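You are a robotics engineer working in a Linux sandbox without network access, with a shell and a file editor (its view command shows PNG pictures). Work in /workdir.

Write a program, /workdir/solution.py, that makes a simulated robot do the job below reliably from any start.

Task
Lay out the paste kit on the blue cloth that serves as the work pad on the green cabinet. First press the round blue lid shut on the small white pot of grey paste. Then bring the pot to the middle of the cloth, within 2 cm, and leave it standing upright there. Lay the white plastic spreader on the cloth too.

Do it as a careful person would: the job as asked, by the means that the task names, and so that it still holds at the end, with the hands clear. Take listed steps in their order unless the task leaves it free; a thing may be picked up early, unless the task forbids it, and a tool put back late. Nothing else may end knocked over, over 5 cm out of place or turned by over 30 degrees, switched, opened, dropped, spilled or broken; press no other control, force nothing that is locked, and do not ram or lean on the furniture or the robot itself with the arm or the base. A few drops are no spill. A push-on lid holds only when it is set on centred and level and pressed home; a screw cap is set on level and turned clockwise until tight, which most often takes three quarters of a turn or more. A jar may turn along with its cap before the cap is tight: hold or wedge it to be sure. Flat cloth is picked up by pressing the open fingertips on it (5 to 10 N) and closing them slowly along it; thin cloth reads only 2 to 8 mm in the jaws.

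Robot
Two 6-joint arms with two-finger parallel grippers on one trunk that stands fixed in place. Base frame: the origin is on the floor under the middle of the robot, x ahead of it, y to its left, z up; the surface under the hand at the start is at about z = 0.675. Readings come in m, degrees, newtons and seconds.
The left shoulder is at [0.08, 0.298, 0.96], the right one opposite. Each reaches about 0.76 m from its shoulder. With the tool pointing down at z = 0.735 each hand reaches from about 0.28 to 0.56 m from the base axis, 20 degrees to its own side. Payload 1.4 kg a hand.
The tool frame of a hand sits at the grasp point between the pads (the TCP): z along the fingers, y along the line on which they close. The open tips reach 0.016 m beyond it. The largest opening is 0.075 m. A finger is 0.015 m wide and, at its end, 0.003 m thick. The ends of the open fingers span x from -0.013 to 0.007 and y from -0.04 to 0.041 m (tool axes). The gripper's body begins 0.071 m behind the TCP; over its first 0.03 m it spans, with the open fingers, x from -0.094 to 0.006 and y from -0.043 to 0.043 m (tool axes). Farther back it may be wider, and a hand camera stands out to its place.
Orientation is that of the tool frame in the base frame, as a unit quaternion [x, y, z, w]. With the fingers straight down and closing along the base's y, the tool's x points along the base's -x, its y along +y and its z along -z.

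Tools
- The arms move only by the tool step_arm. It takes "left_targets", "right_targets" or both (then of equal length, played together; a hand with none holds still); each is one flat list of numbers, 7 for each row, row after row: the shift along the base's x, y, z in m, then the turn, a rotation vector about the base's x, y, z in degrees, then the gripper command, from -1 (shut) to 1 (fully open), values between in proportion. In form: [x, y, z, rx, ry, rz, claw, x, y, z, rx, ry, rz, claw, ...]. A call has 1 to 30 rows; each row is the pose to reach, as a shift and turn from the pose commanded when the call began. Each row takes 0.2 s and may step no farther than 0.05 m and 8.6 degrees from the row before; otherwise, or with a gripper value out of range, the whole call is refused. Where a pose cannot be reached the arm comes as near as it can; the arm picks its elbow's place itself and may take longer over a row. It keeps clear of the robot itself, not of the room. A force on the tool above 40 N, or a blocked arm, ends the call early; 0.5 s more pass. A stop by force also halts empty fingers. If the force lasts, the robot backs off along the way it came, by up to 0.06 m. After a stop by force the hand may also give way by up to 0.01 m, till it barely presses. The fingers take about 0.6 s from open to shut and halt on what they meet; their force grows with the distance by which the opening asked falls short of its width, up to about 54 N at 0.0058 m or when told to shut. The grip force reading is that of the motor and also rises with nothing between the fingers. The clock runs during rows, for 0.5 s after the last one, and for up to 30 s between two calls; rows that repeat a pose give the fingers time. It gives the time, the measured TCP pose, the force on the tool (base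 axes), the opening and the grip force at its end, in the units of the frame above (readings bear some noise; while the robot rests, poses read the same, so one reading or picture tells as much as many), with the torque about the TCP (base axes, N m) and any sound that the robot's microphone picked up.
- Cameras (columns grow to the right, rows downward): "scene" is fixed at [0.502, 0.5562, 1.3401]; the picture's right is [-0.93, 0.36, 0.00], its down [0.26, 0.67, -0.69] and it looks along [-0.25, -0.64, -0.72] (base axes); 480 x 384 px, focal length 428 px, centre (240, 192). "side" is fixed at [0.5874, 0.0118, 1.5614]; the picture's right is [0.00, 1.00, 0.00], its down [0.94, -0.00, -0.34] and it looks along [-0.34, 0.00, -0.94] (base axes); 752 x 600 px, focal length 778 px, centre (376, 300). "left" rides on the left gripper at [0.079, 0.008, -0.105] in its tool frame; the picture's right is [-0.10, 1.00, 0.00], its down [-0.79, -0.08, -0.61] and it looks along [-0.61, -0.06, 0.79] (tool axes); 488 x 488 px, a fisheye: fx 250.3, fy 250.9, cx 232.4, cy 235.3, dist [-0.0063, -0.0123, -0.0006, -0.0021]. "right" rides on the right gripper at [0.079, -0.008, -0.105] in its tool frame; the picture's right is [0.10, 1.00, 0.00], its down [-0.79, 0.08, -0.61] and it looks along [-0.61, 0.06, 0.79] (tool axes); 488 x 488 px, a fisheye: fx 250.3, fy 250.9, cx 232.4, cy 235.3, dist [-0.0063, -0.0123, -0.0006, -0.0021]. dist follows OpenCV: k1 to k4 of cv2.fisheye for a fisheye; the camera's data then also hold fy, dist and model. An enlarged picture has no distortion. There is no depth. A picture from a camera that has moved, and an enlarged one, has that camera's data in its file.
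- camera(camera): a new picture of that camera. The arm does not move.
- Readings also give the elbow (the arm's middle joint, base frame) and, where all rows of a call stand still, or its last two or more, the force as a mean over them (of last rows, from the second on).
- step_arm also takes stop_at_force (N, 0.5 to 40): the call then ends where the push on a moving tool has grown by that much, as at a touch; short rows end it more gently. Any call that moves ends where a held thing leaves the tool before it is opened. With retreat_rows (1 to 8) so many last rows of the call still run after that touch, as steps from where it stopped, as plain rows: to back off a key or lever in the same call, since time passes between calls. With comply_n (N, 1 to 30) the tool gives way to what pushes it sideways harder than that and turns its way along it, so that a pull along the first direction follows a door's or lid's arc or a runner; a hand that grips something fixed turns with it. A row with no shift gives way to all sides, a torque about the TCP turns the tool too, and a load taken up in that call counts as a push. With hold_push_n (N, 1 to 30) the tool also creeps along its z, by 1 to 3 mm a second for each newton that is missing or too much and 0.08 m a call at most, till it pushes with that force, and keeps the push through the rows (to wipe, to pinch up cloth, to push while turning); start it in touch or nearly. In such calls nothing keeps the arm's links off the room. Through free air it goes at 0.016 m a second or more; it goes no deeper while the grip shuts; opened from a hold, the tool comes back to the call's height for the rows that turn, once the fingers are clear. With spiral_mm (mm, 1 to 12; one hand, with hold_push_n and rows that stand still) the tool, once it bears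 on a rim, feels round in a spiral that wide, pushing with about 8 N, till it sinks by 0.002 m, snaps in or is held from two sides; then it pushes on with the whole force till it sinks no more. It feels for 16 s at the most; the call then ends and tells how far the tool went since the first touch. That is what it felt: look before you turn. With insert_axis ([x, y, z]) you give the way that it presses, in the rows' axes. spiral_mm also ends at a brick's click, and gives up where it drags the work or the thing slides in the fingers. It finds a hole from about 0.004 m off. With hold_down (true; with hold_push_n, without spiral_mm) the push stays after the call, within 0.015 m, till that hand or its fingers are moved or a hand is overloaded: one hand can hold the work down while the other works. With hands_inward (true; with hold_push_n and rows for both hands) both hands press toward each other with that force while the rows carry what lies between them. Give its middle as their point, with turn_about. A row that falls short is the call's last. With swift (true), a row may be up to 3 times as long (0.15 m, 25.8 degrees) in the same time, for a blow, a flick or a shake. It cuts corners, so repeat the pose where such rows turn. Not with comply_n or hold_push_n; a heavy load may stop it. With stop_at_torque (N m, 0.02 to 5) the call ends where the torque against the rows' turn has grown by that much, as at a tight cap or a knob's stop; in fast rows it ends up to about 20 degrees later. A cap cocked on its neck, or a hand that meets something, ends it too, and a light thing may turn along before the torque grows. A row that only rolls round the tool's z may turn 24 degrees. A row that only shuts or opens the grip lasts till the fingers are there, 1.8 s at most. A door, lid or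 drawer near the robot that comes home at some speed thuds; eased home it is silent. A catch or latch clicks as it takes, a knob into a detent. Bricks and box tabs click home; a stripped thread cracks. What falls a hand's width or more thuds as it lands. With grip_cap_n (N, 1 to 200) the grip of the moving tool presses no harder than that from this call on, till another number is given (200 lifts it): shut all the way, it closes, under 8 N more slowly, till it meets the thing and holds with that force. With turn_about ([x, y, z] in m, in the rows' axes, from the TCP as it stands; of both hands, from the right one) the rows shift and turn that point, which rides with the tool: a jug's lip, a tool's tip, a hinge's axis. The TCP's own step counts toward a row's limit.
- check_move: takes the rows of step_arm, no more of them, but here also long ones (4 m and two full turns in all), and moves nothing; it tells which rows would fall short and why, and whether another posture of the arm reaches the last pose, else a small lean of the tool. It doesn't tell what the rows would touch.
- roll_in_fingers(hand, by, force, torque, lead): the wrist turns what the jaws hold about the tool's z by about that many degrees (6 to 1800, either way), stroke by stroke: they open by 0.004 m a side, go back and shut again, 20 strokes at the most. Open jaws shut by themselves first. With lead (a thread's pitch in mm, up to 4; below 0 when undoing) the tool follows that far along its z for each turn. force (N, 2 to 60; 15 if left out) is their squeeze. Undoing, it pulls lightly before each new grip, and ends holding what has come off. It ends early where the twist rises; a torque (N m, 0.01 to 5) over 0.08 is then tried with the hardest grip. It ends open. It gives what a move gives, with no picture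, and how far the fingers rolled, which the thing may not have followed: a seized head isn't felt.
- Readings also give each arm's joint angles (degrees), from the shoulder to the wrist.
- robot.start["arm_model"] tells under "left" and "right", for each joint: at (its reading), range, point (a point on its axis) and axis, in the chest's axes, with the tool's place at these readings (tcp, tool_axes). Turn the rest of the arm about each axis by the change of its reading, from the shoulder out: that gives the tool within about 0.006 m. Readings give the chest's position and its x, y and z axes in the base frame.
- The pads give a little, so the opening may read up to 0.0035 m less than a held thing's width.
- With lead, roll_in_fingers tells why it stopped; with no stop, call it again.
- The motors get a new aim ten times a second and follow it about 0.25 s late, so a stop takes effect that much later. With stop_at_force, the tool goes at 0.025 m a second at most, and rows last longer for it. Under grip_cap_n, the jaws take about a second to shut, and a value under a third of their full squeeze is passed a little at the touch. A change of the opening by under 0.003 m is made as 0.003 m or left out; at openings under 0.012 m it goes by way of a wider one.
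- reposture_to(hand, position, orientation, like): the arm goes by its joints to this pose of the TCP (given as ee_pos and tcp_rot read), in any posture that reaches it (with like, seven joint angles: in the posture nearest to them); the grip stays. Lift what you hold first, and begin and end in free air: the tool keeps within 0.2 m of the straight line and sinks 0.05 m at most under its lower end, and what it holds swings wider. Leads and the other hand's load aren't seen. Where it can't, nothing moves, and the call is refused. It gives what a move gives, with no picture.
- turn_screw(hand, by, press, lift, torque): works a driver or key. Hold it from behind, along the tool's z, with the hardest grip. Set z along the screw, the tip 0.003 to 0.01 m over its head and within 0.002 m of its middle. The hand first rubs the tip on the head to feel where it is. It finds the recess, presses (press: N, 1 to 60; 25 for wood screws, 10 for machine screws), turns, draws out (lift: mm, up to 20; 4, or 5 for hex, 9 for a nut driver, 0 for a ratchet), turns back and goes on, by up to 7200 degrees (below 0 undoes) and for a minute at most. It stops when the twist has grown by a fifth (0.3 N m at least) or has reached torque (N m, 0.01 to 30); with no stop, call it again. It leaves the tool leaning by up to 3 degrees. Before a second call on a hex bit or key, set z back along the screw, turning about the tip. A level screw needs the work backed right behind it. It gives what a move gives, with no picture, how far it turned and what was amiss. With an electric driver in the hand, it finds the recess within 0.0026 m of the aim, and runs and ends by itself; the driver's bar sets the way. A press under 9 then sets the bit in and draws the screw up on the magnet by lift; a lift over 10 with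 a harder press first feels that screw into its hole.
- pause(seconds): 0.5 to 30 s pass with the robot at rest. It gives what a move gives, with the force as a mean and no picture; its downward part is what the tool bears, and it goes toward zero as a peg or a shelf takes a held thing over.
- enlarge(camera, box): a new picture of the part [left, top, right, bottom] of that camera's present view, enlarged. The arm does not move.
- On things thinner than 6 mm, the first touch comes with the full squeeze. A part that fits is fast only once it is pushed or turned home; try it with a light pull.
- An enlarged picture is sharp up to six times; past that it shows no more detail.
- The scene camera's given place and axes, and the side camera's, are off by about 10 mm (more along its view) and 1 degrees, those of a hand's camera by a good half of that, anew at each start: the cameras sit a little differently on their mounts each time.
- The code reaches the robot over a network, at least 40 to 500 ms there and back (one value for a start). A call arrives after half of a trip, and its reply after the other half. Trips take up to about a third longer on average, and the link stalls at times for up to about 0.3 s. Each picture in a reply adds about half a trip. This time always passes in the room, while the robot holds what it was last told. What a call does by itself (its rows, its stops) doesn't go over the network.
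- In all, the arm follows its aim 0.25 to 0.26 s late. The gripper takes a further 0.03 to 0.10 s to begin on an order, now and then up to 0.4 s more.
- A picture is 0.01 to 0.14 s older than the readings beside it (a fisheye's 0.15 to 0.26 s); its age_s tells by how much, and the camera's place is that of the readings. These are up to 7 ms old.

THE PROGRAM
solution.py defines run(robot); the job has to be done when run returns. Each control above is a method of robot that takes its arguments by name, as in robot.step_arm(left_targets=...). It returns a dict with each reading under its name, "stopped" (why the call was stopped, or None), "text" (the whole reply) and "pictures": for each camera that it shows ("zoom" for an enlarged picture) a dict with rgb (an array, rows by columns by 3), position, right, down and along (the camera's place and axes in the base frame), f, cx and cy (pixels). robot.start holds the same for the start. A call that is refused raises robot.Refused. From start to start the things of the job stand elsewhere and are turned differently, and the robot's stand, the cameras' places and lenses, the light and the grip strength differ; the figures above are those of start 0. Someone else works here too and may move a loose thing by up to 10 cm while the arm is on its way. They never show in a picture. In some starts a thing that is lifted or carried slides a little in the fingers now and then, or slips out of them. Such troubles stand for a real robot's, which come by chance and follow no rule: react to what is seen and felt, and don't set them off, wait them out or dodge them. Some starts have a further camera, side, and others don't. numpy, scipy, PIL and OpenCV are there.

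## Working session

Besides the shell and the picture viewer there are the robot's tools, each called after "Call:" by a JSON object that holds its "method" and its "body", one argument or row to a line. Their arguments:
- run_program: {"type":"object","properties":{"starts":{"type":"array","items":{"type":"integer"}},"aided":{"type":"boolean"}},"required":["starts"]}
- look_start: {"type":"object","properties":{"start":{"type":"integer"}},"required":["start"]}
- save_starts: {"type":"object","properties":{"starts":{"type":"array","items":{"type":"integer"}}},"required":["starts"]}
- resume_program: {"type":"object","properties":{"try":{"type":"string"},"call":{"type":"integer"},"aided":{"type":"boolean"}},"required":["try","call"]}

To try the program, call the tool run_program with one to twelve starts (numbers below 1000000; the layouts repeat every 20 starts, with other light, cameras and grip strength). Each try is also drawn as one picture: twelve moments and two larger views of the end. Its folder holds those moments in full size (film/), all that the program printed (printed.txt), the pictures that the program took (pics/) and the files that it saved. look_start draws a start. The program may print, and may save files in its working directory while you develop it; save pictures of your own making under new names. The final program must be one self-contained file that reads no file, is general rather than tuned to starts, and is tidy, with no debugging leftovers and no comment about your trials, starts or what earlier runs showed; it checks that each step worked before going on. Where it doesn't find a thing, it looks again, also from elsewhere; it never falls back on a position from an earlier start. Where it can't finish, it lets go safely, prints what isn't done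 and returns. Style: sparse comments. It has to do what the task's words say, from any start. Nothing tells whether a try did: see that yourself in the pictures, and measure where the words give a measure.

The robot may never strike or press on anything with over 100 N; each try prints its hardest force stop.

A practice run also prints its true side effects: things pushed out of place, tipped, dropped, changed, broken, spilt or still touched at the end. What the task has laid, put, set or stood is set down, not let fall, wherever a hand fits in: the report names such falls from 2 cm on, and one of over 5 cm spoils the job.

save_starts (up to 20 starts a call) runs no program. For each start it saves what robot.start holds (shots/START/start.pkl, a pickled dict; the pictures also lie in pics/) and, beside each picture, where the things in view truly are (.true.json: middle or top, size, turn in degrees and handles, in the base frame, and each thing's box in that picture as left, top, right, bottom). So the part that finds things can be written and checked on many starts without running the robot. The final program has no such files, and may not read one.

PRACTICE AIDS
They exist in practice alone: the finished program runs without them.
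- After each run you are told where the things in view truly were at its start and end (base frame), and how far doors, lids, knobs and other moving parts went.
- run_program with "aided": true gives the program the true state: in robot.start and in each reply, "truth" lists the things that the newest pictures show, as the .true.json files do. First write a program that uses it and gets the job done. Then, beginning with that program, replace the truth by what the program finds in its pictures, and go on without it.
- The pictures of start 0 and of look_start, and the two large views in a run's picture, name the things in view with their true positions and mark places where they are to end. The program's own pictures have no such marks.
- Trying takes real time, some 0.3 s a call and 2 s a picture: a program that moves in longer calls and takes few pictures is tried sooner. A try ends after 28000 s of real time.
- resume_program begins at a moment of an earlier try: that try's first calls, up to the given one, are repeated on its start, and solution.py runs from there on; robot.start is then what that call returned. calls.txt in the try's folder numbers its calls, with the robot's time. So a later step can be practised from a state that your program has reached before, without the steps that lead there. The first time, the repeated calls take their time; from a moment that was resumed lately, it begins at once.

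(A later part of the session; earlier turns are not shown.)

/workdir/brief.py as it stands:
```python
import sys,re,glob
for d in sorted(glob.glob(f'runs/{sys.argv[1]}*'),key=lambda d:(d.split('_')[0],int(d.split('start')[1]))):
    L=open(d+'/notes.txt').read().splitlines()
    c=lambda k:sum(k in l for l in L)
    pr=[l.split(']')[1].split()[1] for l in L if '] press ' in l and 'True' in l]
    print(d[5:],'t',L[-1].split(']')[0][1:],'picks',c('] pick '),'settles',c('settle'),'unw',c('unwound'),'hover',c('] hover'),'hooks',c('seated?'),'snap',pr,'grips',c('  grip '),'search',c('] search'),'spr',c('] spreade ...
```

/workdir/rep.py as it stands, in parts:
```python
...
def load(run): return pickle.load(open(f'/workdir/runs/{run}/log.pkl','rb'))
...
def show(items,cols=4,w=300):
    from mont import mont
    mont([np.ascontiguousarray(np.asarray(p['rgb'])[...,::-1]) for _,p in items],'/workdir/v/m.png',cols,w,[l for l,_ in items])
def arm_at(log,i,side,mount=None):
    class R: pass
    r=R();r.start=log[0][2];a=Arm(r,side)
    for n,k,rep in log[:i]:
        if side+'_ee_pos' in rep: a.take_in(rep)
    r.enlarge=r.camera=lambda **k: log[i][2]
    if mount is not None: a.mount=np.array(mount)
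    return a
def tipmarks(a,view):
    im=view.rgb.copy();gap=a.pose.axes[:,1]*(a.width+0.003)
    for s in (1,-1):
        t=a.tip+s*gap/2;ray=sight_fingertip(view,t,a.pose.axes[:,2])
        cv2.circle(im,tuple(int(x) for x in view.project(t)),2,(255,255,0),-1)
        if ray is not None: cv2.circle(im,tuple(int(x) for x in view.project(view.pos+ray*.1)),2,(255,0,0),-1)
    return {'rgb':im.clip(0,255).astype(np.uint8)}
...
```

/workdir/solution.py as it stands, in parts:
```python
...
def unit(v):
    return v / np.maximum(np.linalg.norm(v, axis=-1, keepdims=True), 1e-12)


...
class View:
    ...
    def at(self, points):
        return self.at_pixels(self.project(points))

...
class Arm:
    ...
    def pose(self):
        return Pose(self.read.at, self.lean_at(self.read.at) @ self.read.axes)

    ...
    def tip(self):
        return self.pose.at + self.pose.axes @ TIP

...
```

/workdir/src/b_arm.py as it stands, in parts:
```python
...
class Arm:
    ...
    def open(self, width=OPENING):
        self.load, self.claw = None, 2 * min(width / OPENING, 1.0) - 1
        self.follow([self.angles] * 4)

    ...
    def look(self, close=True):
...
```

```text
truly, at the start (base frame, m): thermal paste pot middle [0.528, 0.214, 0.685], turned -169.0 degrees; microfibre cloth middle [0.451, -0.061, 0.678], its own corners [[0.286, 0.108, 0.678], [0.283, -0.215, 0.679], [0.606, -0.223, 0.678], [0.608, 0.1, 0.68]], 100% lying open; plastic paste spreader middle [0.411, 0.263, 0.678], turned 61.0 degrees; paste pot lid middle [0.44, 0.17, 0.68], turned -90.0 degrees; wireless card middle [0.681, 0.005, 0.761], turned -90.0 degrees; top second small parts cabinet drawer middle [0.715, -0.092, 0.923], slid to 0.0 (shut 0.0, open 0.125); second second small parts cabinet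 drawer middle [0.715, -0.092, 0.85], slid to 0.0 (shut 0.0, open 0.125); top left small parts cabinet drawer middle [0.715, 0.005, 0.923], slid to 0.0 (shut 0.0, open 0.125); copper heat sink middle [0.635, 0.241, 0.68], turned -90.0 degrees; second left small parts cabinet drawer middle [0.715, 0.005, 0.85], slid to 0.0 (shut 0.0, open 0.125); top third small parts cabinet drawer middle [0.715, -0.189, 0.923], slid to 0.0 (shut 0.0, open 0.125); third second small parts cabinet drawer middle [0.715, -0.092, 0.777], slid to 0.0 (shut 0.0, open 0.125); second third small parts cabinet drawer middle [0.715, -0.189, 0.85], slid to 0.0 (shut 0.0, open 0.125); third left small parts cabinet drawer middle [0.715, 0.005, 0.777], slid to 0.0 (shut 0.0, open 0.125); wireless card middle [0.717, 0.005, 0.761], turned -90.0 degrees; third third small parts cabinet drawer middle [0.715, -0.189, 0.777], slid to 0.0 (shut 0.0, open 0.125)
truly, at the end (base frame, m): thermal paste pot middle [0.45, -0.063, 0.69], turned 159.0 degrees; microfibre cloth middle [0.451, -0.061, 0.678], its own corners [[0.286, 0.108, 0.678], [0.283, -0.215, 0.679], [0.606, -0.223, 0.678], [0.608, 0.1, 0.68]], 100% lying open; plastic paste spreader middle [0.478, 0.025, 0.683], turned -36.0 degrees; paste pot lid middle [0.45, -0.063, 0.698], turned -112.0 degrees; second right small parts cabinet drawer middle [0.715, -0.286, 0.85], slid to 0.0 (shut 0.0, open 0.125); top third small parts cabinet drawer middle [0.715, -0.189, 0.923], slid to 0.0 (shut 0.0, open 0.125); copper heat sink middle [0.635, 0.241, 0.68], turned -90.0 degrees; second third small parts cabinet drawer middle [0.715, -0.189, 0.85], slid to 0.0 (shut 0.0, open 0.125); third right small parts cabinet drawer middle [0.715, -0.286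, 0.777], slid to 0.0 (shut 0.0, open 0.125); third third small parts cabinet drawer middle [0.715, -0.189, 0.777], slid to 0.0 (shut 0.0, open 0.125)
truly, parts that move: top second small parts cabinet drawer slides from 0 (shut) to 125 (open) mm: 0 at the start, 0 to 0 on the way, 0 at the end; second second small parts cabinet drawer slides from 0 (shut) to 125 (open) mm: 0 at the start, 0 to 0 on the way, 0 at the end; top left small parts cabinet drawer slides from 0 (shut) to 125 (open) mm: 0 at the start, 0 to 0 on the way, 0 at the end; second left small parts cabinet drawer slides from 0 (shut) to 125 (open) mm: 0 at the start, 0 to 0 on the way, 0 at the end; top third small parts cabinet drawer slides from 0 (shut) to 125 (open) mm: 0 at the start, 0 to 0 on the way, 0 at the end; third second small parts cabinet drawer slides from 0 (shut) to 125 (open) mm: 0 at the start, 0 to 0 on the way, 0 at the end; second third small parts cabinet drawer slides from 0 (shut) to 125 (open) mm: 0 at the start, 0 to 0 on the way, 0 at the end; third left small parts cabinet drawer slides from 0 (shut) to 125 (open) mm: 0 at the start, 0 to 0 on the way, 0 at the end
Done.

start 33: the program ran to its end; ended at 196 s after 105 calls; force stops 0; side effects: none; picture: runs/012_start33/film.png
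truly, at the start (base frame, m): thermal paste pot middle [0.624, 0.207, 0.685], turned 126.0 degrees; microfibre cloth middle [0.551, -0.111, 0.678], its own corners [[0.386, 0.058, 0.678], [0.383, -0.265, 0.679], [0.706, -0.273, 0.678], [0.708, 0.05, 0.68]], 100% lying open; plastic paste spreader middle [0.469, 0.191, 0.678], turned -80.0 degrees; paste pot lid middle [0.54, 0.12, 0.68], turned -90.0 degrees; top second small parts cabinet drawer middle [0.815, -0.142, 0.923], slid to 0.0 (shut 0.0, open 0.125); wireless card middle [0.78, -0.045, 0.761], turned -90.0 degrees; second second small parts cabinet drawer middle [0.815, -0.142, 0.85], slid to 0.0 (shut 0.0, open 0.125); top left small parts cabinet drawer middle [0.815, -0.045, 0.923], slid to 0.0 (shut 0.0, open 0.125)
truly, at the end (base frame, m): thermal paste pot middle [0.548, -0.112, 0.69], turned 94.0 degrees; microfibre cloth middle [0.551, -0.111, 0.678], its own corners [[0.386, 0.058, 0.678], [0.383, -0.265, 0.679], [0.706, -0.273, 0.678], [0.708, 0.05, 0.68]], 100% lying open; plastic paste spreader middle [0.513, 0.005, 0.683], turned -33.0 degrees; paste pot lid middle [0.548, -0.112, 0.698], turned -113.0 degrees
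truly, parts that move: top second small parts cabinet drawer slides from 0 (shut) to 125 (open) mm: 0 at the start, 0 to 0 on the way, 0 at the end; second second small parts cabinet drawer slides from 0 (shut) to 125 (open) mm: 0 at the start, 0 to 0 on the way, 0 at the end; top left small parts cabinet drawer slides from 0 (shut) to 125 (open) mm: 0 at the start, 0 to 0 on the way, 0 at the end; charge button slides from 0 (shut) to 2 (open) mm: -0 at the start, -0 to -0 on the way, -0 at the end; third left small parts cabinet drawer slides from 0 (shut) to 125 (open) mm: 0 at the start, 0 to 0 on the way, 0 at the end; bottom left small parts cabinet drawer slides from 0 (shut) to 125 (open) mm: 0 at the start, 0 to 0 on the way, 0 at the end; second left small parts cabinet drawer slides from 0 (shut) to 125 (open) mm: 0 at the start, 0 to 0 on the way, 0 at the end; green cabinet left door turns from 0 (shut) to 100 (open) degrees: 0 at the start, 0 to 0 on the way, 0 at the end
Done.

start 34: the program ran to its end; ended at 156 s after 80 calls; force stops 0; side effects: none; picture: runs/012_start34/film.png
truly, at the start (base frame, m): thermal paste pot middle [0.427, 0.219, 0.685], turned 34.0 degrees; microfibre cloth middle [0.451, -0.111, 0.678], its own corners [[0.286, 0.058, 0.678], [0.283, -0.265, 0.679], [0.606, -0.273, 0.678], [0.608, 0.05, 0.68]], 100% lying open; plastic paste spreader middle [0.307, 0.128, 0.678], turned -115.0 degrees; paste pot lid middle [0.44, 0.12, 0.68], turned -90.0 degrees; copper heat sink middle [0.635, 0.191, 0.68], turned -90.0 degrees; top left small parts cabinet drawer middle [0.715, -0.045, 0.923], slid to 0.0 (shut 0.0, open 0.125); top second small parts cabinet drawer middle [0.715, -0.142, 0.923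], slid to 0.0 (shut 0.0, open 0.125); laptop processor middle [0.676, -0.142, 0.761], turned -90.0 degrees; wireless card middle [0.68, -0.045, 0.761], turned -90.0 degrees; second left small parts cabinet drawer middle [0.715, -0.045, 0.85], slid to 0.0 (shut 0.0, open 0.125); second second small parts cabinet drawer middle [0.715, -0.142, 0.85], slid to 0.0 (shut 0.0, open 0.125); top third small parts cabinet drawer middle [0.715, -0.239, 0.923], slid to 0.0 (shut 0.0, open 0.125); third left small parts cabinet drawer middle [0.715, -0.045, 0.777], slid to 0.0 (shut 0.0, open 0.125); third second small parts cabinet drawer middle [0.715, -0.142, 0.777], slid to 0.0 (shut 0.0, open 0.125); second third small parts cabinet drawer middle [0.715, -0.239, 0.85], slid to 0.0 (shut 0.0, open 0.125); wireless card middle [0.716, -0.045, 0.761], turned -90.0 degrees
truly, at the end (base frame, m): thermal paste pot middle [0.449, -0.103, 0.69], turned 2.0 degrees; microfibre cloth middle [0.451, -0.111, 0.678], its own corners [[0.287, 0.059, 0.678], [0.283, -0.265, 0.679], [0.606, -0.273, 0.678], [0.608, 0.05, 0.68]], 100% lying open; plastic paste spreader middle [0.48, -0.023, 0.683], turned -42.0 degrees; paste pot lid middle [0.449, -0.103, 0.698], turned -111.0 degrees; top right small parts cabinet drawer middle [0.715, -0.336, 0.923], slid to 0.0 (shut 0.0, open 0.125); second right small parts cabinet drawer middle [0.715, -0.336, 0.85], slid to 0.0 (shut 0.0, open 0.125); top third small parts cabinet drawer middle [0.715, -0.239, 0.923], slid to 0.0 (shut 0.0, open 0.125); second third small parts cabinet drawer middle [0.715, -0.239, 0.85], slid to 0.0 (shut 0.0, open 0.125); third right small parts cabinet drawer middle [0.715, -0.336, 0.777], slid to 0.0 (shut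 0.0, open 0.125); copper heat sink middle [0.635, 0.191, 0.68], turned -90.0 degrees; third third small parts cabinet drawer middle [0.715, -0.239, 0.777], slid to 0.0 (shut 0.0, open 0.125); top second small parts cabinet drawer middle [0.715, -0.142, 0.923], slid to 0.0 (shut 0.0, open 0.125); second second small parts cabinet drawer middle [0.715, -0.142, 0.85], slid to 0.0 (shut 0.0, open 0.125)
truly, parts that move: top left small parts cabinet drawer slides from 0 (shut) to 125 (open) mm: 0 at the start, 0 to 0 on the way, 0 at the end; top second small parts cabinet drawer slides from 0 (shut) to 125 (open) mm: 0 at the start, 0 to 0 on the way, 0 at the end; second left small parts cabinet drawer slides from 0 (shut) to 125 (open) mm: 0 at the start, 0 to 0 on the way, 0 at the end; second second small parts cabinet drawer slides from 0 (shut) to 125 (open) mm: 0 at the start, 0 to 0 on the way, 0 at the end; top third small parts cabinet drawer slides from 0 (shut) to 125 (open) mm: 0 at the start, 0 to 0 on the way, 0 at the end; third left small parts cabinet drawer slides from 0 (shut) to 125 (open) mm: 0 at the start, 0 to 0 on the way, 0 at the end; third second small parts cabinet drawer slides from 0 (shut) to 125 (open) mm: 0 at the start, 0 to 0 on the way, 0 at the end; second third small parts cabinet drawer slides from 0 (shut) to 125 (open) mm: 0 at the start, 0 to 0 on the way, 0 at the end
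Done.

start 36: the program ran to its end; ended at 121 s after 67 calls; force stops 0; side effects: none; picture: runs/012_start36/film.png
truly, at the start (base frame, m): thermal paste pot middle [0.527, 0.214, 0.685], turned 45.0 degrees; microfibre cloth middle [0.451, -0.111, 0.678], its own corners [[0.286, 0.058, 0.678], [0.283, -0.265, 0.679], [0.606, -0.273, 0.678], [0.608, 0.05, 0.68]], 100% lying open; plastic paste spreader middle [0.396, 0.2, 0.678], turned 180.0 degrees; paste pot lid middle [0.44, 0.12, 0.68], turned -90.0 degrees; laptop processor middle [0.676, -0.142, 0.761], turned -90.0 degrees; wireless card middle [0.68, -0.045, 0.761], turned -90.0 degrees; top left small parts cabinet drawer middle [0.715, -0.045, 0.923], slid to 0.0 (shut 0.0, open 0.125); top second small parts cabinet drawer middle [0.715, -0.142, 0.923], slid to 0.0 (shut 0.0, open 0.125); second left small parts cabinet drawer middle [0.715, -0.045, 0.85], slid to 0.0 (shut 0.0, open 0.125); second second small parts cabinet drawer middle [0.715, -0.142, 0.85], slid to 0.0 (shut 0.0, open 0.125); third left small parts cabinet drawer middle [0.715, -0.045, 0.777], slid to 0.0 (shut 0.0, open 0.125); third second small parts cabinet drawer middle [0.715, -0.142, 0.777], slid to 0.0 (shut 0.0, open 0.125); top third small parts cabinet drawer middle [0.715, -0.239, 0.923], slid to 0.0 (shut 0.0, open 0.125); wireless card middle [0.716, -0.045, 0.761], turned -90.0 degrees; laptop processor middle [0.716, -0.142, 0.761], turned -90.0 degrees; second third small parts cabinet drawer middle [0.715, -0.239, 0.85], slid to 0.0 (shut 0.0, open 0.125)
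truly, at the end (base frame, m): thermal paste pot middle [0.452, -0.115, 0.69], turned 8.0 degrees; microfibre cloth middle [0.45, -0.111, 0.678], its own corners [[0.287, 0.059, 0.678], [0.283, -0.265, 0.679], [0.606, -0.273, 0.678], [0.606, 0.05, 0.68]], 100% lying open; plastic paste spreader middle [0.486, -0.036, 0.683], turned 142.0 degrees; paste pot lid middle [0.452, -0.115, 0.698], turned -112.0 degrees; top right small parts cabinet drawer middle [0.715, -0.336, 0.923], slid to 0.0 (shut 0.0, open 0.125); second right small parts cabinet drawer middle [0.715, -0.336, 0.85], slid to 0.0 (shut 0.0, open 0.125); top third small parts cabinet drawer middle [0.715, -0.239, 0.923], slid to 0.0 (shut 0.0, open 0.125); second third small parts cabinet drawer middle [0.715, -0.239, 0.85], slid to 0.0 (shut 0.0, open 0.125); third right small parts cabinet drawer middle [0.715, -0.336, 0.777], slid to 0.0 (shut 0.0, open 0.125); copper heat sink middle [0.635, 0.191, 0.68], turned -90.0 degrees; third third small parts cabinet drawer middle [0.715, -0.239, 0.777], slid to 0.0 (shut 0.0, open 0.125); top second small parts cabinet drawer middle [0.715, -0.142, 0.923], slid to 0.0 (shut 0.0, open 0.125); second second small parts cabinet drawer middle [0.715, -0.142, 0.85], slid to 0.0 (shut 0.0, open 0.125)
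truly, parts that move: top left small parts cabinet drawer slides from 0 (shut) to 125 (open) mm: 0 at the start, 0 to 0 on the way, 0 at the end; top second small parts cabinet drawer slides from 0 (shut) to 125 (open) mm: 0 at the start, 0 to 0 on the way, 0 at the end; second left small parts cabinet drawer slides from 0 (shut) to 125 (open) mm: 0 at the start, 0 to 0 on the way, 0 at the end; second second small parts cabinet drawer slides from 0 (shut) to 125 (open) mm: 0 at the start, 0 to 0 on the way, 0 at the end; third left small parts cabinet drawer slides from 0 (shut) to 125 (open) mm: 0 at the start, 0 to 0 on the way, 0 at the end; third second small parts cabinet drawer slides from 0 (shut) to 125 (open) mm: 0 at the start, 0 to 0 on the way, 0 at the end; top third small parts cabinet drawer slides from 0 (shut) to 125 (open) mm: 0 at the start, 0 to 0 on the way, 0 at the end; second third small parts cabinet drawer slides from 0 (shut) to 125 (open) mm: 0 at the start, 0 to 0 on the way, 0 at the end
Done.

start 39: the program ran to its end; ended at 129 s after 75 calls; force stops 0; side effects: none; picture: runs/012_start39/film.png
truly, at the start (base frame, m): thermal paste pot middle [0.367, 0.199, 0.685], turned 66.0 degrees; microfibre cloth middle [0.451, -0.111, 0.678], its own corners [[0.286, 0.058, 0.678], [0.283, -0.265, 0.679], [0.606, -0.273, 0.678], [0.608, 0.05, 0.68]], 100% lying open; plastic paste spreader middle [0.329, 0.141, 0.678], turned -173.0 degrees; paste pot lid middle [0.44, 0.12, 0.68], turned -90.0 degrees; top second small parts cabinet drawer middle [0.715, -0.142, 0.923], slid to 0.0 (shut 0.0, open 0.125); laptop processor middle [0.676, -0.142, 0.761], turned -90.0 degrees; second second small parts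 cabinet drawer middle [0.715, -0.142, 0.85], slid to 0.0 (shut 0.0, open 0.125); top left small parts cabinet drawer middle [0.715, -0.045, 0.923], slid to 0.0 (shut 0.0, open 0.125); wireless card middle [0.68, -0.045, 0.761], turned -90.0 degrees; second left small parts cabinet drawer middle [0.715, -0.045, 0.85], slid to 0.0 (shut 0.0, open 0.125); top third small parts cabinet drawer middle [0.715, -0.239, 0.923], slid to 0.0 (shut 0.0, open 0.125); second third small parts cabinet drawer middle [0.715, -0.239, 0.85], slid to 0.0 (shut 0.0, open 0.125); third second small parts cabinet drawer middle [0.715, -0.142, 0.777], slid to 0.0 (shut 0.0, open 0.125); coin cell middle [0.696, -0.225, 0.761], turned -90.0 degrees; laptop processor middle [0.716, -0.142, 0.761], turned -90.0 degrees; third left small parts cabinet drawer middle [0.715, -0.045, 0.777], slid to 0.0 (shut 0.0, open 0.125)
truly, at the end (base frame, m): thermal paste pot middle [0.453, -0.117, 0.69], turned 38.0 degrees; microfibre cloth middle [0.451, -0.111, 0.678], its own corners [[0.286, 0.058, 0.678], [0.283, -0.265, 0.679], [0.606, -0.273, 0.678], [0.608, 0.05, 0.68]], 100% lying open; plastic paste spreader middle [0.492, -0.038, 0.683], turned 144.0 degrees; paste pot lid middle [0.453, -0.117, 0.698], turned -112.0 degrees; top right small parts cabinet drawer middle [0.715, -0.336, 0.923], slid to 0.0 (shut 0.0, open 0.125); second right small parts cabinet drawer middle [0.715, -0.336, 0.85], slid to 0.0 (shut 0.0, open 0.125); top third small parts cabinet drawer middle [0.715, -0.239, 0.923], slid to 0.0 (shut 0.0, open 0.125); second third small parts cabinet drawer middle [0.715, -0.239, 0.85], slid to 0.0 (shut 0.0, open 0.125); coin cell middle [0.696, -0.253, 0.761], turned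 -40.0 degrees; third right small parts cabinet drawer middle [0.715, -0.336, 0.777], slid to 0.0 (shut 0.0, open 0.125); copper heat sink middle [0.635, 0.191, 0.68], turned -90.0 degrees; third third small parts cabinet drawer middle [0.715, -0.239, 0.777], slid to 0.0 (shut 0.0, open 0.125); top second small parts cabinet drawer middle [0.715, -0.142, 0.923], slid to 0.0 (shut 0.0, open 0.125); laptop processor middle [0.676, -0.142, 0.761], turned -90.0 degrees; second second small parts cabinet drawer middle [0.715, -0.142, 0.85], slid to 0.0 (shut 0.0, open 0.125)
truly, parts that move: top second small parts cabinet drawer slides from 0 (shut) to 125 (open) mm: 0 at the start, 0 to 0 on the way, 0 at the end; second second small parts cabinet drawer slides from 0 (shut) to 125 (open) mm: 0 at the start, 0 to 0 on the way, 0 at the end; top left small parts cabinet drawer slides from 0 (shut) to 125 (open) mm: 0 at the start, 0 to 0 on the way, 0 at the end; second left small parts cabinet drawer slides from 0 (shut) to 125 (open) mm: 0 at the start, 0 to 0 on the way, 0 at the end; top third small parts cabinet drawer slides from 0 (shut) to 125 (open) mm: 0 at the start, 0 to 0 on the way, 0 at the end; second third small parts cabinet drawer slides from 0 (shut) to 125 (open) mm: 0 at the start, 0 to 0 on the way, 0 at the end; third second small parts cabinet drawer slides from 0 (shut) to 125 (open) mm: 0 at the start, 0 to 0 on the way, 0 at the end; third left small parts cabinet drawer slides from 0 (shut) to 125 (open) mm: 0 at the start, 0 to 0 on the way, 0 at the end
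Done.
```

```bash
cd /workdir && python3 brief.py 012; grep -h cameras runs/012*/notes.txt | sort | uniq -c; grep -v -E "  lower|settle" runs/012_start26/notes.txt | cut -c1-150 | head -14;  grep -v -E "  lower|settle" runs/012_start26/notes.txt | cut -c1-150 | sed -n 60,80p
```

```text
012_start11 t 105 168.0 picks 5 settles 15 unw 0 hover 4 hooks 2 snap ['12'] grips 3 search 4 spr 2 surv 4 notips 0 TROUBLE [] []
012_start17 t 92 154.0 picks 6 settles 14 unw 0 hover 2 hooks 1 snap ['12'] grips 3 search 3 spr 2 surv 4 notips 0 TROUBLE [] []
012_start20 t 127 196.2 picks 5 settles 14 unw 0 hover 2 hooks 1 snap ['9'] grips 3 search 3 spr 2 surv 20 notips 1 TROUBLE [] []
012_start22 t 96 147.8 picks 5 settles 14 unw 0 hover 2 hooks 1 snap ['9'] grips 3 search 4 spr 3 surv 4 notips 0 TROUBLE [] []
012_start24 t 88 166.7 picks 5 settles 11 unw 0 hover 3 hooks 1 snap ['9'] grips 3 search 3 spr 2 surv 4 notips 0 TROUBLE [] []
012_start26 t 145 193.2 picks 24 settles 18 unw 0 hover 3 hooks 1 snap ['9'] grips 3 search 3 spr 2 surv 6 notips 3 TROUBLE [' the hand did not get to the lid', ' the hand did not get to the lid'] []
012_start28 t 67 114.2 picks 2 settles 12 unw 0 hover 2 hooks 1 snap ['9'] grips 2 search 3 spr 2 surv 3 notips 0 TROUBLE [] []
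012_start29 t 124 199.0 picks 5 settles 11 unw 0 hover 1 hooks 1 snap ['9'] grips 3 search 3 spr 2 surv 21 notips 1 TROUBLE [] []
012_start33 t 105 195.6 picks 5 settles 21 unw 1 hover 3 hooks 1 snap ['9'] grips 3 search 4 spr 2 surv 4 notips 0 TROUBLE [] []
012_start34 t 80 154.8 picks 2 settles 13 unw 1 hover 2 hooks 1 snap ['9'] grips 2 search 5 spr 3 surv 3 notips 1 TROUBLE [] []
012_start36 t 67 120.3 picks 2 settles 9 unw 0 hover 3 hooks 1 snap ['12'] grips 2 search 3 spr 2 surv 3 notips 0 TROUBLE [] []
012_start39 t 75 128.3 picks 2 settles 13 unw 0 hover 3 hooks 1 snap [] grips 2 search 3 spr 2 surv 3 notips 1 TROUBLE [] []
     12 [0 0.0] cameras ['scene', 'right', 'left', 'side']
[0 0.0] cameras ['scene', 'right', 'left', 'side']
[3 4.6] survey 1 lid [  16.9 -223.8    4. ] 0.211 true [  11. -231.    3.]
[4 4.6] search pot [0.627 0.165 0.675] [0.62  0.179 0.675]
[6 9.5]   tips not seen
[6 9.5]   measure lid [ 12.9 -11.7   3.6] [-4.7  1. ] [0.946 0.946] from near [ -1.9 -11.3  -3.6]
[6 9.5] pick lid 33 None [ -3.1  12.8 -45.9] true [ -8.   22.3 -51.7]
[8 11.0]   tips [  4.   -2.8 -10.1] 4.22
[8 11.0]   measure lid [ 9.1 -7.6  6.4] [-0.16  -0.123] [1. 1.] from near [-1.4 -3.  -3.1]
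[8 11.0] pick lid 33 None [  3.1   4.4 -42. ] true [ -3.   11.1 -50.9]
[11 13.4]   tips [  3.8  -2.7 -10. ] 4.5
[11 13.4]   measure lid [ 8.6 -7.3  6.3] [ 0.035 -0.065] [1. 1.] from near [ 0.282 -0.449  0.062]
[11 13.4] pick lid 33 None [ -1.9   0.6 -51. ] true [ -7.8   6.9 -59.8]
[13 14.7]   tips [  3.5  -2.6 -10.1] 3.24
[13 14.7]   measure lid [ 8.5 -7.5  6.2] [0.028 0.029] [1. 1.] from near [0.115 0.131 0.107]
[46 44.2] pick lid 33 None [  0.6  -0.5 -50.2] true [ -4.    8.7 -57.9]
[48 45.5]   tips [  3.3  -2.4 -10.2] 2.93
[48 45.5]   measure lid [  7.2 -10.1   5.2] [ 0.036 -0.004] [1. 1.] from near [ 0.113 -0.154  0.064]
[48 45.5] pick lid 33 None [  0.1  -0.1 -50.3] true [ -4.4   9.  -58. ]
[50 46.8]   tips [  3.5  -2.4 -10.3] 3.6
[50 46.8]   measure lid [  7.4 -10.    5.4] [0.009 0.037] [1. 1.] from near [-0.183 -0.162 -0.263]
[50 46.8] pick lid 33 None [ -1.8   0.7 -51. ] true [ -6.4   9.5 -59. ]
[50 46.8] TROUBLE the hand did not get to the lid
[55 54.7] survey 1 lid [  16.9 -223.7    4. ] 0.212 true [  11. -231.    3.]
[55 54.7] anchor lid [0. 0. 0.] cloth off [ 16.9 -15.7   1. ]
[57 59.1]   tips [  3.6  -2.9 -10.9] 2.49
[57 59.1]   measure lid [-1.8 -9.7 12.5] [-0.053 -0.008] [1.  0.7] from near [ 12.8 -13.3  -7.1]
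[57 59.1] pick lid 33 None [-14.9  11.2 -43.8] true [-10.2  19.8 -58.8]
[61 63.8]   measure lid [-0.9 -8.1 12.3] [-0.406  0.161] [0.935 0.935] from near [-1.  -1.6  0.2]
[61 63.8] pick lid 33 0 [1.6 2.  0.1] true [  5.3   8.9 -14.6]
[61 63.8] anchor lid [-12.   14.9   0. ] cloth off [ 4.9 -0.8  1. ]
[62 66.2]   grip 0.0477
[65 69.8]   grasp [-0.686  0.18  -0.072] [ 0.193 -0.327  0.073] [0.707 0.717]
[65 69.8]   measure pot [-7.1 -3.8 16.9] [-0.01  -0.021] [0.938 0.   ] from near [-28.1  57.3  -4.6]
[65 69.8] hover [ 19.8 -53.7   0.4] | true lid-pot [-32  58  32] tilt 15 0 pot [0.662, 0.111, 0.685]
[67 71.8]   grasp [-1.   0.2  0.1] [ 0.447 -0.085  0.13 ] [0.783 0.783]
```

```bash
cd /workdir && cat > t6.py <<'E'
from rep import *
items=[]
for run,side,calls,mount in (('012_start26','left',(6,8,13,57),[0.0036,-0.0027,-0.010]),):
  log=load(run)
  for i in calls:
    a=arm_at(log,i,side,mount); a.table=0.68
    a.sight_fingertips=lambda v:None
    v=a.look()
    print(i,v.light,a.light,a.width)
    im=tipmarks(a,v)['rgb']
    items.append((str(i),{'rgb':im[im.shape[0]//3:]}))
show(items,2,800)
E
python3 t6.py
```

```text
6 154.0 153.0 0.0751
8 139.0 153.0 0.0751
13 137.0 153.0 0.0751
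57 150.0 153.0 0.0751
```

View /workdir/v/m.png

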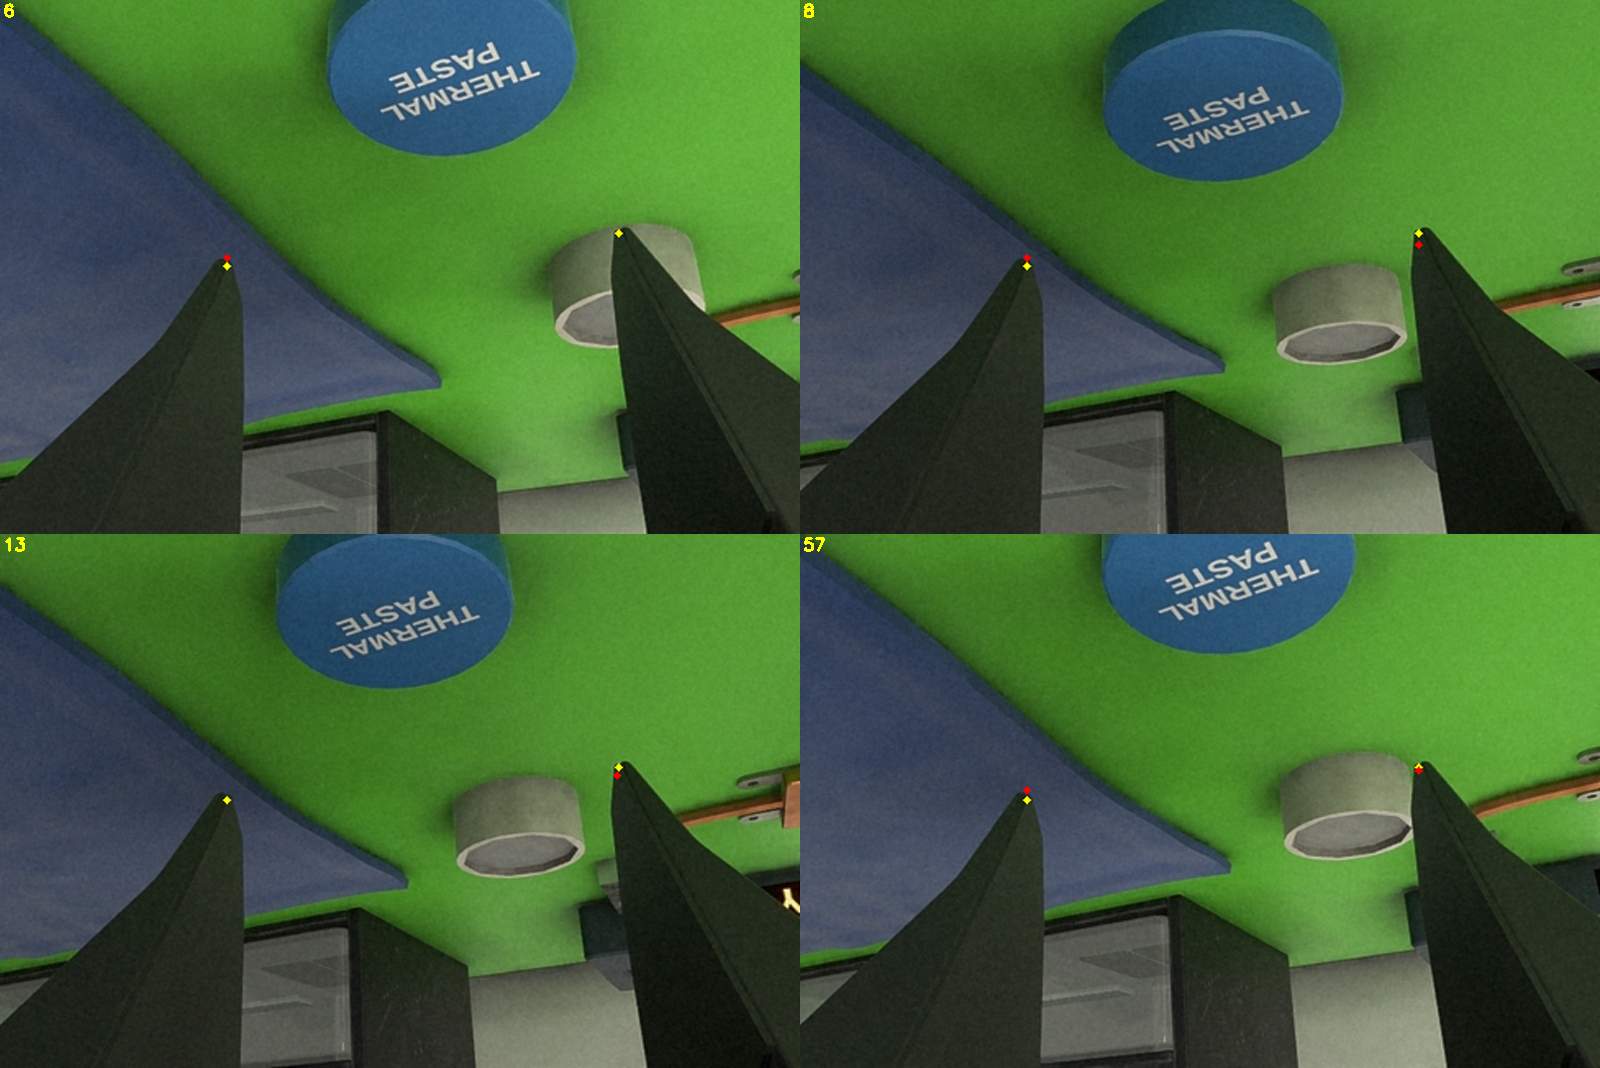

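```bash
cd /workdir && cat > t9.py <<'E'
from rep import *
import solution,os
def new(view, tip, forward):
    ray = unit(tip - view.pos)
    ahead = unit(forward - ray * (forward @ ray))
    steps = np.arange(-0.022, 0.022, 0.0002)
    points = tip + steps[:, None, None] * ahead + steps[None, :, None] * np.cross(ray, ahead)
    shade = cv2.GaussianBlur(view.at(points), (0, 0), 1.0).max(-1)
    own, behind = np.percentile(shade[:20], 12), np.percentile(shade[len(steps) // 4:], 30)
    labels, _ = ndimage.label(ndimage.binary_opening(shade < (own + behind) / 2, iterations=2))
    entering = labels[0][labels[0] > 0]
    if not len(entering):
        return None
    finger = labels == np.bincount(entering).argmax()
    end = np.nonzero(finger.any(1))[0].max()
    if not (30 < end < len(steps) - 8 and 5 < finger[end - 10].sum() < 35 and finger[end - 30].sum() < 50):
        return None
    column = np.nonzero(finger[end - 7:end - 2])[1].mean()
    return unit(points[end, int(round(column))] - view.pos)
old=solution.sight_fingertip
def est(a,view,fn):
    axes, middle = a.pose.axes, a.tip
    gap = axes[:, 1] * (a.width + 0.003)
    rays = [fn(view, middle + s * gap / 2, axes[:, 2]) for s in (1, -1)]
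    if any(r is None for r in rays): return '        --        '
    pair = np.stack([rays[0], -rays[1]], 1)
    depths = np.linalg.lstsq(pair, gap, rcond=None)[0]
    return '%4.1f %4.1f %4.1f r%3.1f'%(*((a.mount + (middle - view.pos - depths @ rays / 2) @ axes)*1000),np.linalg.norm(pair @ depths - gap)*1000)
if __name__=='__main__':
  for run in sorted(os.listdir('runs')):
    if run[:3] not in sys.argv[1:]: continue
    log=load(run);out={'left':[],'right':[]}
    for i,(n,k,r) in enumerate(log):
        if n=='enlarge' and len(out[k['camera']])<3:
            a=arm_at(log,i,k['camera']);a.sight_fingertips=lambda v:None
            if a.width<0.06 or a.tip[2]<0.71: continue
            v=a.look(); out[k['camera']].append(est(a,v,old)+' > '+est(a,v,new))
    for s,o in out.items():
        if o: print(run[4:].ljust(7),s[0],' | '.join(o))
E
python3 t9.py 011 012
```

```text
start10 l -1.2  5.4  2.7 r0.7 > -4.1  5.5  1.3 r5.8 | -0.3  5.7  2.3 r0.8 > -0.7  5.7  2.5 r0.8 |  0.0  5.0  0.4 r2.9 > -0.7  5.6  2.0 r1.0
start10 r -5.3  1.8 10.4 r0.2 > -5.3  1.9  9.8 r0.5 | -5.3  1.8 10.4 r0.2 > -5.5  2.0 10.1 r0.4
start11 l  1.4 -5.9  6.0 r0.1 >         --         |  1.4 -5.7  5.8 r0.2 >         --         |  1.7 -6.0  4.9 r0.8 > -23.7  0.9 27.8 r17.6
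start11 r -5.5 -1.9 10.1 r0.1 > -5.5 -1.7  9.3 r0.1 | -5.5 -1.8 10.2 r0.2 > -5.5 -1.7  9.3 r0.1 | -5.5 -1.8  9.9 r0.2 > -5.5 -1.7  9.3 r0.1
start12 l  8.7 -3.9 -2.1 r0.4 >  8.5 -3.8 -2.3 r0.2 |         --         >         --         |  8.2 -3.8 -0.9 r0.2 >  8.2 -3.8 -2.0 r0.2
start14 l -4.4  0.4  7.3 r0.1 > -4.4  0.5  6.7 r0.4 | -4.2  0.6  7.1 r0.3 > -4.4  0.5  6.7 r0.4 |         --         >         --        
start15 l -0.1 -1.3 -4.7 r1.7 >         --         |  0.3 -1.1 -4.8 r0.7 >  0.1 -1.3 -5.1 r0.6 |  0.1 -1.1 -4.4 r0.4 >  0.3 -1.1 -5.6 r0.7
start16 l  7.7  2.4 -3.0 r1.6 > -16.2  7.2 19.0 r15.3 |  7.5  3.0 -2.3 r0.0 >  7.0  2.9 -2.1 r0.0 |  7.2  2.8 -0.8 r0.2 >  7.3  3.0 -2.4 r0.1
start17 l  3.1  3.4 -3.1 r0.3 >  3.0  3.5 -3.9 r0.5 |  3.5  3.6 -2.9 r0.7 >  3.0  3.5 -3.7 r0.7 |  3.1  3.4 -3.6 r0.1 >  3.0  3.6 -3.9 r0.9
start17 r  0.7  0.3  4.1 r0.1 >  0.7  0.6  3.1 r0.2 |  0.7  0.3  3.9 r0.2 >  0.7  0.5  3.3 r0.1 |  0.7  0.3  4.1 r0.1 >  0.5  0.5  3.7 r0.3
start18 l  1.8 -3.8  7.1 r0.8 >  1.6 -3.7  6.6 r0.7 |  1.6 -3.7  7.7 r0.6 >  1.4 -3.8  7.0 r0.5
start3  l -0.5 -8.2 -5.6 r0.7 > -0.3 -8.1 -6.8 r0.8 | -0.3 -8.2 -7.0 r0.6 > -0.3 -8.2 -7.0 r0.6
start4  l  4.6 -2.8 -1.7 r1.5 >  4.1 -2.9 -2.0 r0.4 |         --         >         --        
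start4  r 13.2 -7.4 -2.3 r1.6 > 13.7 -7.1 -4.2 r1.5 | 13.5 -7.3 -2.5 r1.5 > 13.7 -7.1 -4.1 r1.3
start8  l -4.5  4.8 -4.6 r0.3 >         --         | -4.3  5.0 -5.1 r0.1 > -4.3  5.0 -5.8 r0.1 |         --         >         --        
start9  l -5.1 -0.2 -3.3 r0.3 >         --         | -4.6 -0.1 -4.5 r0.4 > -4.4 -0.2 -5.0 r0.5 |         --         > -4.6 -0.1 -4.5 r0.4
start11 l  1.6 -6.0  5.6 r0.0 >         --         |  1.7 -5.9  5.7 r0.7 >  1.7 -5.9  5.2 r0.5 |  1.9 -5.9  5.4 r1.1 >  1.7 -5.9  5.2 r0.5
start11 r -5.5 -1.9 10.1 r0.1 > -5.5 -1.7  9.3 r0.1 | -5.5 -1.8  9.9 r0.2 > -5.5 -1.6  9.4 r0.2 | -5.3 -1.8 10.0 r0.1 > -5.5 -1.7  9.3 r0.1
start17 l  2.8  3.4 -2.7 r0.7 >         --         |  2.8  3.4 -2.9 r0.5 >  3.0  3.5 -3.9 r0.5 |  2.8  3.5 -2.2 r0.4 >  3.0  3.5 -3.6 r0.5
start17 r  0.7  0.3  4.1 r0.1 >  0.7  0.5  3.3 r0.1 |  0.7  0.3  4.1 r0.1 >  0.7  0.5  3.3 r0.1 |  0.7  0.3  4.1 r0.1 >  0.5  0.4  3.5 r0.2
start20 l -7.0  5.2  5.9 r0.5 > -7.1  5.3  5.3 r0.8 | -7.2  5.1  6.1 r0.5 > -7.1  5.3  5.3 r0.8 | -7.4  5.2  6.5 r0.8 > -7.3  5.2  5.6 r0.9
start20 r  3.1 -6.3 -6.7 r0.6 >  2.9 -6.1 -7.0 r0.5 |  3.1 -6.3 -6.7 r0.7 >  3.1 -6.0 -7.3 r0.6
start22 l -5.6  1.7  3.9 r0.3 > -5.7  2.0  3.2 r0.4 | -5.8  1.8  4.0 r0.2 > -5.7  2.0  3.0 r0.3 | -5.7  2.0  3.5 r0.4 > -5.5  2.0  2.9 r0.5
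start22 r  0.5 -3.5  2.8 r0.6 >  0.8 -3.4  2.0 r0.5 |  0.7 -3.6  2.6 r0.5 >  0.8 -3.4  2.0 r0.5
start24 l -6.4 -1.0  1.8 r1.5 > -6.7 -0.9  1.6 r0.6 | -7.0 -1.2  2.1 r0.8 > -6.7 -0.9  1.7 r0.7 | -6.3 -0.8  1.4 r0.2 > -6.5 -0.8  1.5 r0.5
start24 r -4.4 -2.3 -1.7 r0.6 > -4.4 -2.1 -2.6 r0.6 | -4.2 -2.2 -2.0 r0.6 > -4.4 -2.1 -2.6 r0.6
start26 l         --         >  2.3 -2.9 -9.8 r0.5 |  4.0 -2.8 -10.1 r4.2 >  2.3 -2.9 -9.8 r0.5 |  3.8 -2.7 -10.0 r4.5 >  2.3 -3.0 -9.6 r0.7
start26 r -4.1  1.2  6.3 r0.9 > -4.3  1.3  6.1 r0.8 | -4.3  1.1  6.5 r0.8 > -4.3  1.3  6.1 r0.8
start28 l -9.3 -3.2  0.0 r0.5 >         --         | -9.3 -2.9  0.5 r0.6 > -9.4 -3.0 -0.0 r0.4 | -15.1 -0.5  8.3 r2.8 >         --        
start29 l         --         >         --         | -9.7 -1.3  8.6 r1.0 > -10.0 -1.2  8.3 r0.3 | -10.1 -1.4  9.0 r0.4 > -9.8 -1.3  8.4 r0.2
start29 r -7.1  1.4 -4.3 r0.4 > -7.1  1.6 -4.8 r0.4 | -7.1  1.4 -4.2 r0.4 > -7.1  1.6 -4.7 r0.4
start33 l  4.8 -1.8 -6.6 r0.6 >         --         |  5.0 -1.7 -7.1 r0.4 >  4.5 -1.6 -7.1 r0.3 |  5.0 -1.5 -7.0 r0.3 >  4.5 -1.6 -7.1 r0.3
start33 r  0.5 -5.6  0.2 r0.1 >  0.8 -5.4 -0.5 r0.3 |  1.0 -5.6 -0.2 r0.2 >  0.7 -5.5 -0.6 r0.1
start34 l -9.7 -1.5  6.0 r0.4 > -9.7 -1.5  5.2 r0.2 | -9.7 -1.5  6.5 r0.3 > -9.7 -1.5  5.5 r0.2 |         --         >         --        
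start36 l -2.9 -1.2  2.5 r0.4 > -3.2 -1.0  2.2 r0.2 | -2.7 -0.9  2.3 r0.2 > -2.8 -0.9  1.5 r0.4 | -2.7 -1.2  3.0 r0.0 > -2.7 -0.9  1.7 r0.3
start39 l -3.7 -3.2 -1.2 r0.2 > -3.8 -3.1 -2.0 r0.7 |         --         >         --        
```

```bash
cd /workdir && python3 - <<'E'
s=open('t9.py').read()
s=s.replace("""    shade = cv2.GaussianBlur(view.at(points), (0, 0), 1.0).max(-1)
""","""    rgb = cv2.GaussianBlur(view.at(points), (0, 0), 1.0)
    shade = rgb.max(-1)
""").replace("""ndimage.binary_opening(shade < (own + behind) / 2, iterations=2))""","""ndimage.binary_opening((shade < (own + behind) / 2) & (shade < 1.9 * rgb.min(-1) + 10), iterations=2))""")
s=s.replace("print(run[4:].ljust(7),s[0],' | '.join(o))","print(run[9:].ljust(2),s[0],' | '.join(x.split('>')[1] for x in o),'  old',o[0].split('>')[0])").replace("<3:","<4:")
open('t9.py','w').write(s)
E
python3 t9.py 010 011 012
```

```text
13 l   7.3 -2.9 -3.6 r0.3 |          --         |   7.5 -2.7 -4.3 r0.0   old  7.8 -2.9 -3.9 r0.7 
13 r  -2.0  3.6  7.0 r0.6 |  -2.0  3.6  7.0 r0.6 |  -2.0  3.6  7.0 r0.6 |  -2.0  3.7  6.8 r0.8   old -2.0  3.4  7.5 r0.6 
2  l  -10.3  1.0  4.4 r6.4 |  -5.6  0.5  1.9 r0.6   old -5.3 -0.1  1.4 r1.9 
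3  l  -0.3 -8.2 -6.6 r0.6 |  -0.3 -8.2 -6.6 r0.6 |  -0.1 -8.1 -7.3 r0.5   old -0.3 -8.1 -5.9 r0.6 
4  l   4.3 -2.9 -2.1 r1.0 |   4.1 -2.9 -2.0 r0.4   old  4.6 -2.8 -1.7 r1.5 
4  r  13.4 -7.2 -3.9 r1.4 |  13.9 -7.3 -4.1 r1.4 |  13.9 -7.3 -4.1 r1.4 |  13.7 -7.1 -4.0 r1.3   old 13.2 -7.4 -2.3 r1.6 
5  l          --         |   0.2 -8.3  2.0 r0.2   old  0.2 -8.5  3.5 r0.1 
6  l  -15.2  2.5 12.6 r6.8 |   2.3 -1.4 -1.2 r0.1 |          --         |   2.3 -1.3 -1.6 r0.2   old -0.2 -1.9 -1.2 r4.2 
6  r  -6.5 -2.5 -1.9 r0.1 |  -6.1 -2.6 -2.4 r0.2   old -6.1 -2.8 -1.5 r0.2 
10 l  -0.8  5.8  1.5 r0.1 |  -0.7  5.7  2.5 r0.8 |  -0.7  5.5  2.3 r1.4 |  -0.5  5.5  2.7 r0.9   old -1.2  5.4  2.7 r0.7 
10 r  -5.3  1.9  9.8 r0.5 |  -5.5  2.0 10.1 r0.4   old -5.3  1.8 10.4 r0.2 
11 l          --         |  -22.7  1.4 28.5 r15.3 |  -23.7  0.9 27.8 r17.6 |   1.7 -5.9  5.1 r0.6   old  1.4 -5.9  6.0 r0.1 
11 r  -5.5 -1.7  9.3 r0.1 |  -5.5 -1.7  9.3 r0.1 |  -5.5 -1.7  9.3 r0.1   old -5.5 -1.9 10.1 r0.1 
12 l   8.5 -3.8 -2.3 r0.2 |          --         |   8.2 -3.8 -1.9 r0.0   old  8.7 -3.9 -2.1 r0.4 
14 l  -4.4  0.4  7.0 r0.1 |  -4.4  0.5  6.7 r0.4 |          --           old -4.4  0.4  7.3 r0.1 
15 l          --         |   0.1 -1.3 -5.1 r0.6 |   0.3 -1.1 -5.4 r0.5   old -0.1 -1.3 -4.7 r1.7 
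16 l  -16.3  7.1 19.4 r15.6 |   7.0  2.9 -2.1 r0.0 |   7.3  2.8 -1.9 r0.1   old  7.7  2.4 -3.0 r1.6 
17 l   3.0  3.5 -3.9 r0.5 |   3.0  3.5 -3.7 r0.7 |   3.0  3.5 -3.7 r0.7   old  3.1  3.4 -3.1 r0.3 
17 r   0.7  0.5  3.3 r0.1 |   0.7  0.5  3.3 r0.1 |   0.5  0.5  3.7 r0.3   old  0.7  0.3  4.1 r0.1 
18 l   1.6 -3.8  6.7 r0.9 |   1.4 -3.8  7.0 r0.5   old  1.8 -3.8  7.1 r0.8 
3  l  -0.3 -8.2 -6.6 r0.6 |  -0.3 -8.2 -7.0 r0.6   old -0.5 -8.2 -5.6 r0.7 
4  l   4.3 -2.8 -1.9 r0.9 |          --           old  4.6 -2.8 -1.7 r1.5 
4  r  13.4 -7.2 -3.7 r1.6 |  13.7 -7.1 -4.1 r1.3   old 13.2 -7.4 -2.3 r1.6 
8  l          --         |  -4.3  5.0 -5.8 r0.1 |          --           old -4.5  4.8 -4.6 r0.3 
9  l          --         |  -4.4 -0.2 -5.0 r0.5 |  -3.9 -0.2 -4.3 r0.7   old -5.1 -0.2 -3.3 r0.3 
11 l          --         |   1.7 -5.9  5.2 r0.5 |   1.7 -5.9  5.4 r0.6   old  1.6 -6.0  5.6 r0.0 
11 r  -5.5 -1.7  9.3 r0.1 |  -5.5 -1.6  9.4 r0.2 |  -5.5 -1.7  9.3 r0.1   old -5.5 -1.9 10.1 r0.1 
17 l          --         |   2.8  3.4 -3.6 r0.6 |   3.0  3.5 -3.6 r0.5 |   2.8  3.4 -3.4 r0.8   old  2.8  3.4 -2.7 r0.7 
17 r   0.7  0.5  3.3 r0.1 |   0.7  0.5  3.3 r0.1 |   0.5  0.4  3.5 r0.2   old  0.7  0.3  4.1 r0.1 
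20 l  -7.0  5.2  5.6 r0.5 |  -7.2  5.2  5.7 r0.7 |  -7.3  5.2  5.6 r0.9   old -7.0  5.2  5.9 r0.5 
20 r   2.9 -6.1 -7.0 r0.5 |   3.1 -6.0 -7.3 r0.6   old  3.1 -6.3 -6.7 r0.6 
22 l  -5.7  2.0  3.4 r0.1 |  -5.8  1.8  3.5 r0.0 |  -5.5  2.0  2.9 r0.5 |  -5.7  1.9  4.0 r0.8   old -5.6  1.7  3.9 r0.3 
22 r   0.8 -3.4  2.0 r0.5 |   0.8 -3.4  2.0 r0.5   old  0.5 -3.5  2.8 r0.6 
24 l  -6.5 -0.9  1.6 r1.0 |  -6.7 -0.9  1.7 r0.7 |  -6.5 -0.8  1.5 r0.5 |  -6.5 -0.8  1.7 r0.6   old -6.4 -1.0  1.8 r1.5 
24 r  -4.4 -2.1 -2.6 r0.6 |  -4.4 -2.1 -2.6 r0.6   old -4.4 -2.3 -1.7 r0.6 
26 l   2.3 -2.9 -9.8 r0.5 |   2.4 -3.0 -9.3 r1.1 |   2.6 -2.9 -9.6 r1.2 |   2.6 -2.9 -9.6 r1.2   old         --         
26 r  -4.3  1.3  6.1 r0.8 |  -4.3  1.3  6.1 r0.8   old -4.1  1.2  6.3 r0.9 
28 l          --         |  -9.4 -3.0 -0.0 r0.4 |          --           old -9.3 -3.2  0.0 r0.5 
29 l          --         |  -9.9 -1.3  8.4 r0.5 |  -9.8 -1.3  8.4 r0.2 |  -9.4 -1.3  8.7 r0.4   old         --         
29 r  -7.1  1.6 -4.8 r0.4 |  -7.1  1.6 -4.7 r0.4   old -7.1  1.4 -4.3 r0.4 
33 l   4.5 -1.6 -6.8 r0.1 |   4.5 -1.6 -6.8 r0.1 |   4.5 -1.6 -7.1 r0.3 |   4.5 -1.5 -6.9 r0.5   old  4.8 -1.8 -6.6 r0.6 
33 r   0.8 -5.4 -0.5 r0.3 |   0.7 -5.5 -0.6 r0.1   old  0.5 -5.6  0.2 r0.1 
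34 l  -9.7 -1.5  5.4 r0.4 |  -9.7 -1.5  5.5 r0.2 |          --           old -9.7 -1.5  6.0 r0.4 
36 l  -3.1 -1.1  2.5 r0.1 |  -2.8 -0.9  1.5 r0.4 |  -2.5 -1.1  1.9 r0.1   old -2.9 -1.2  2.5 r0.4 
39 l  -3.7 -3.2 -1.6 r0.2 |          --           old -3.7 -3.2 -1.2 r0.2 
```

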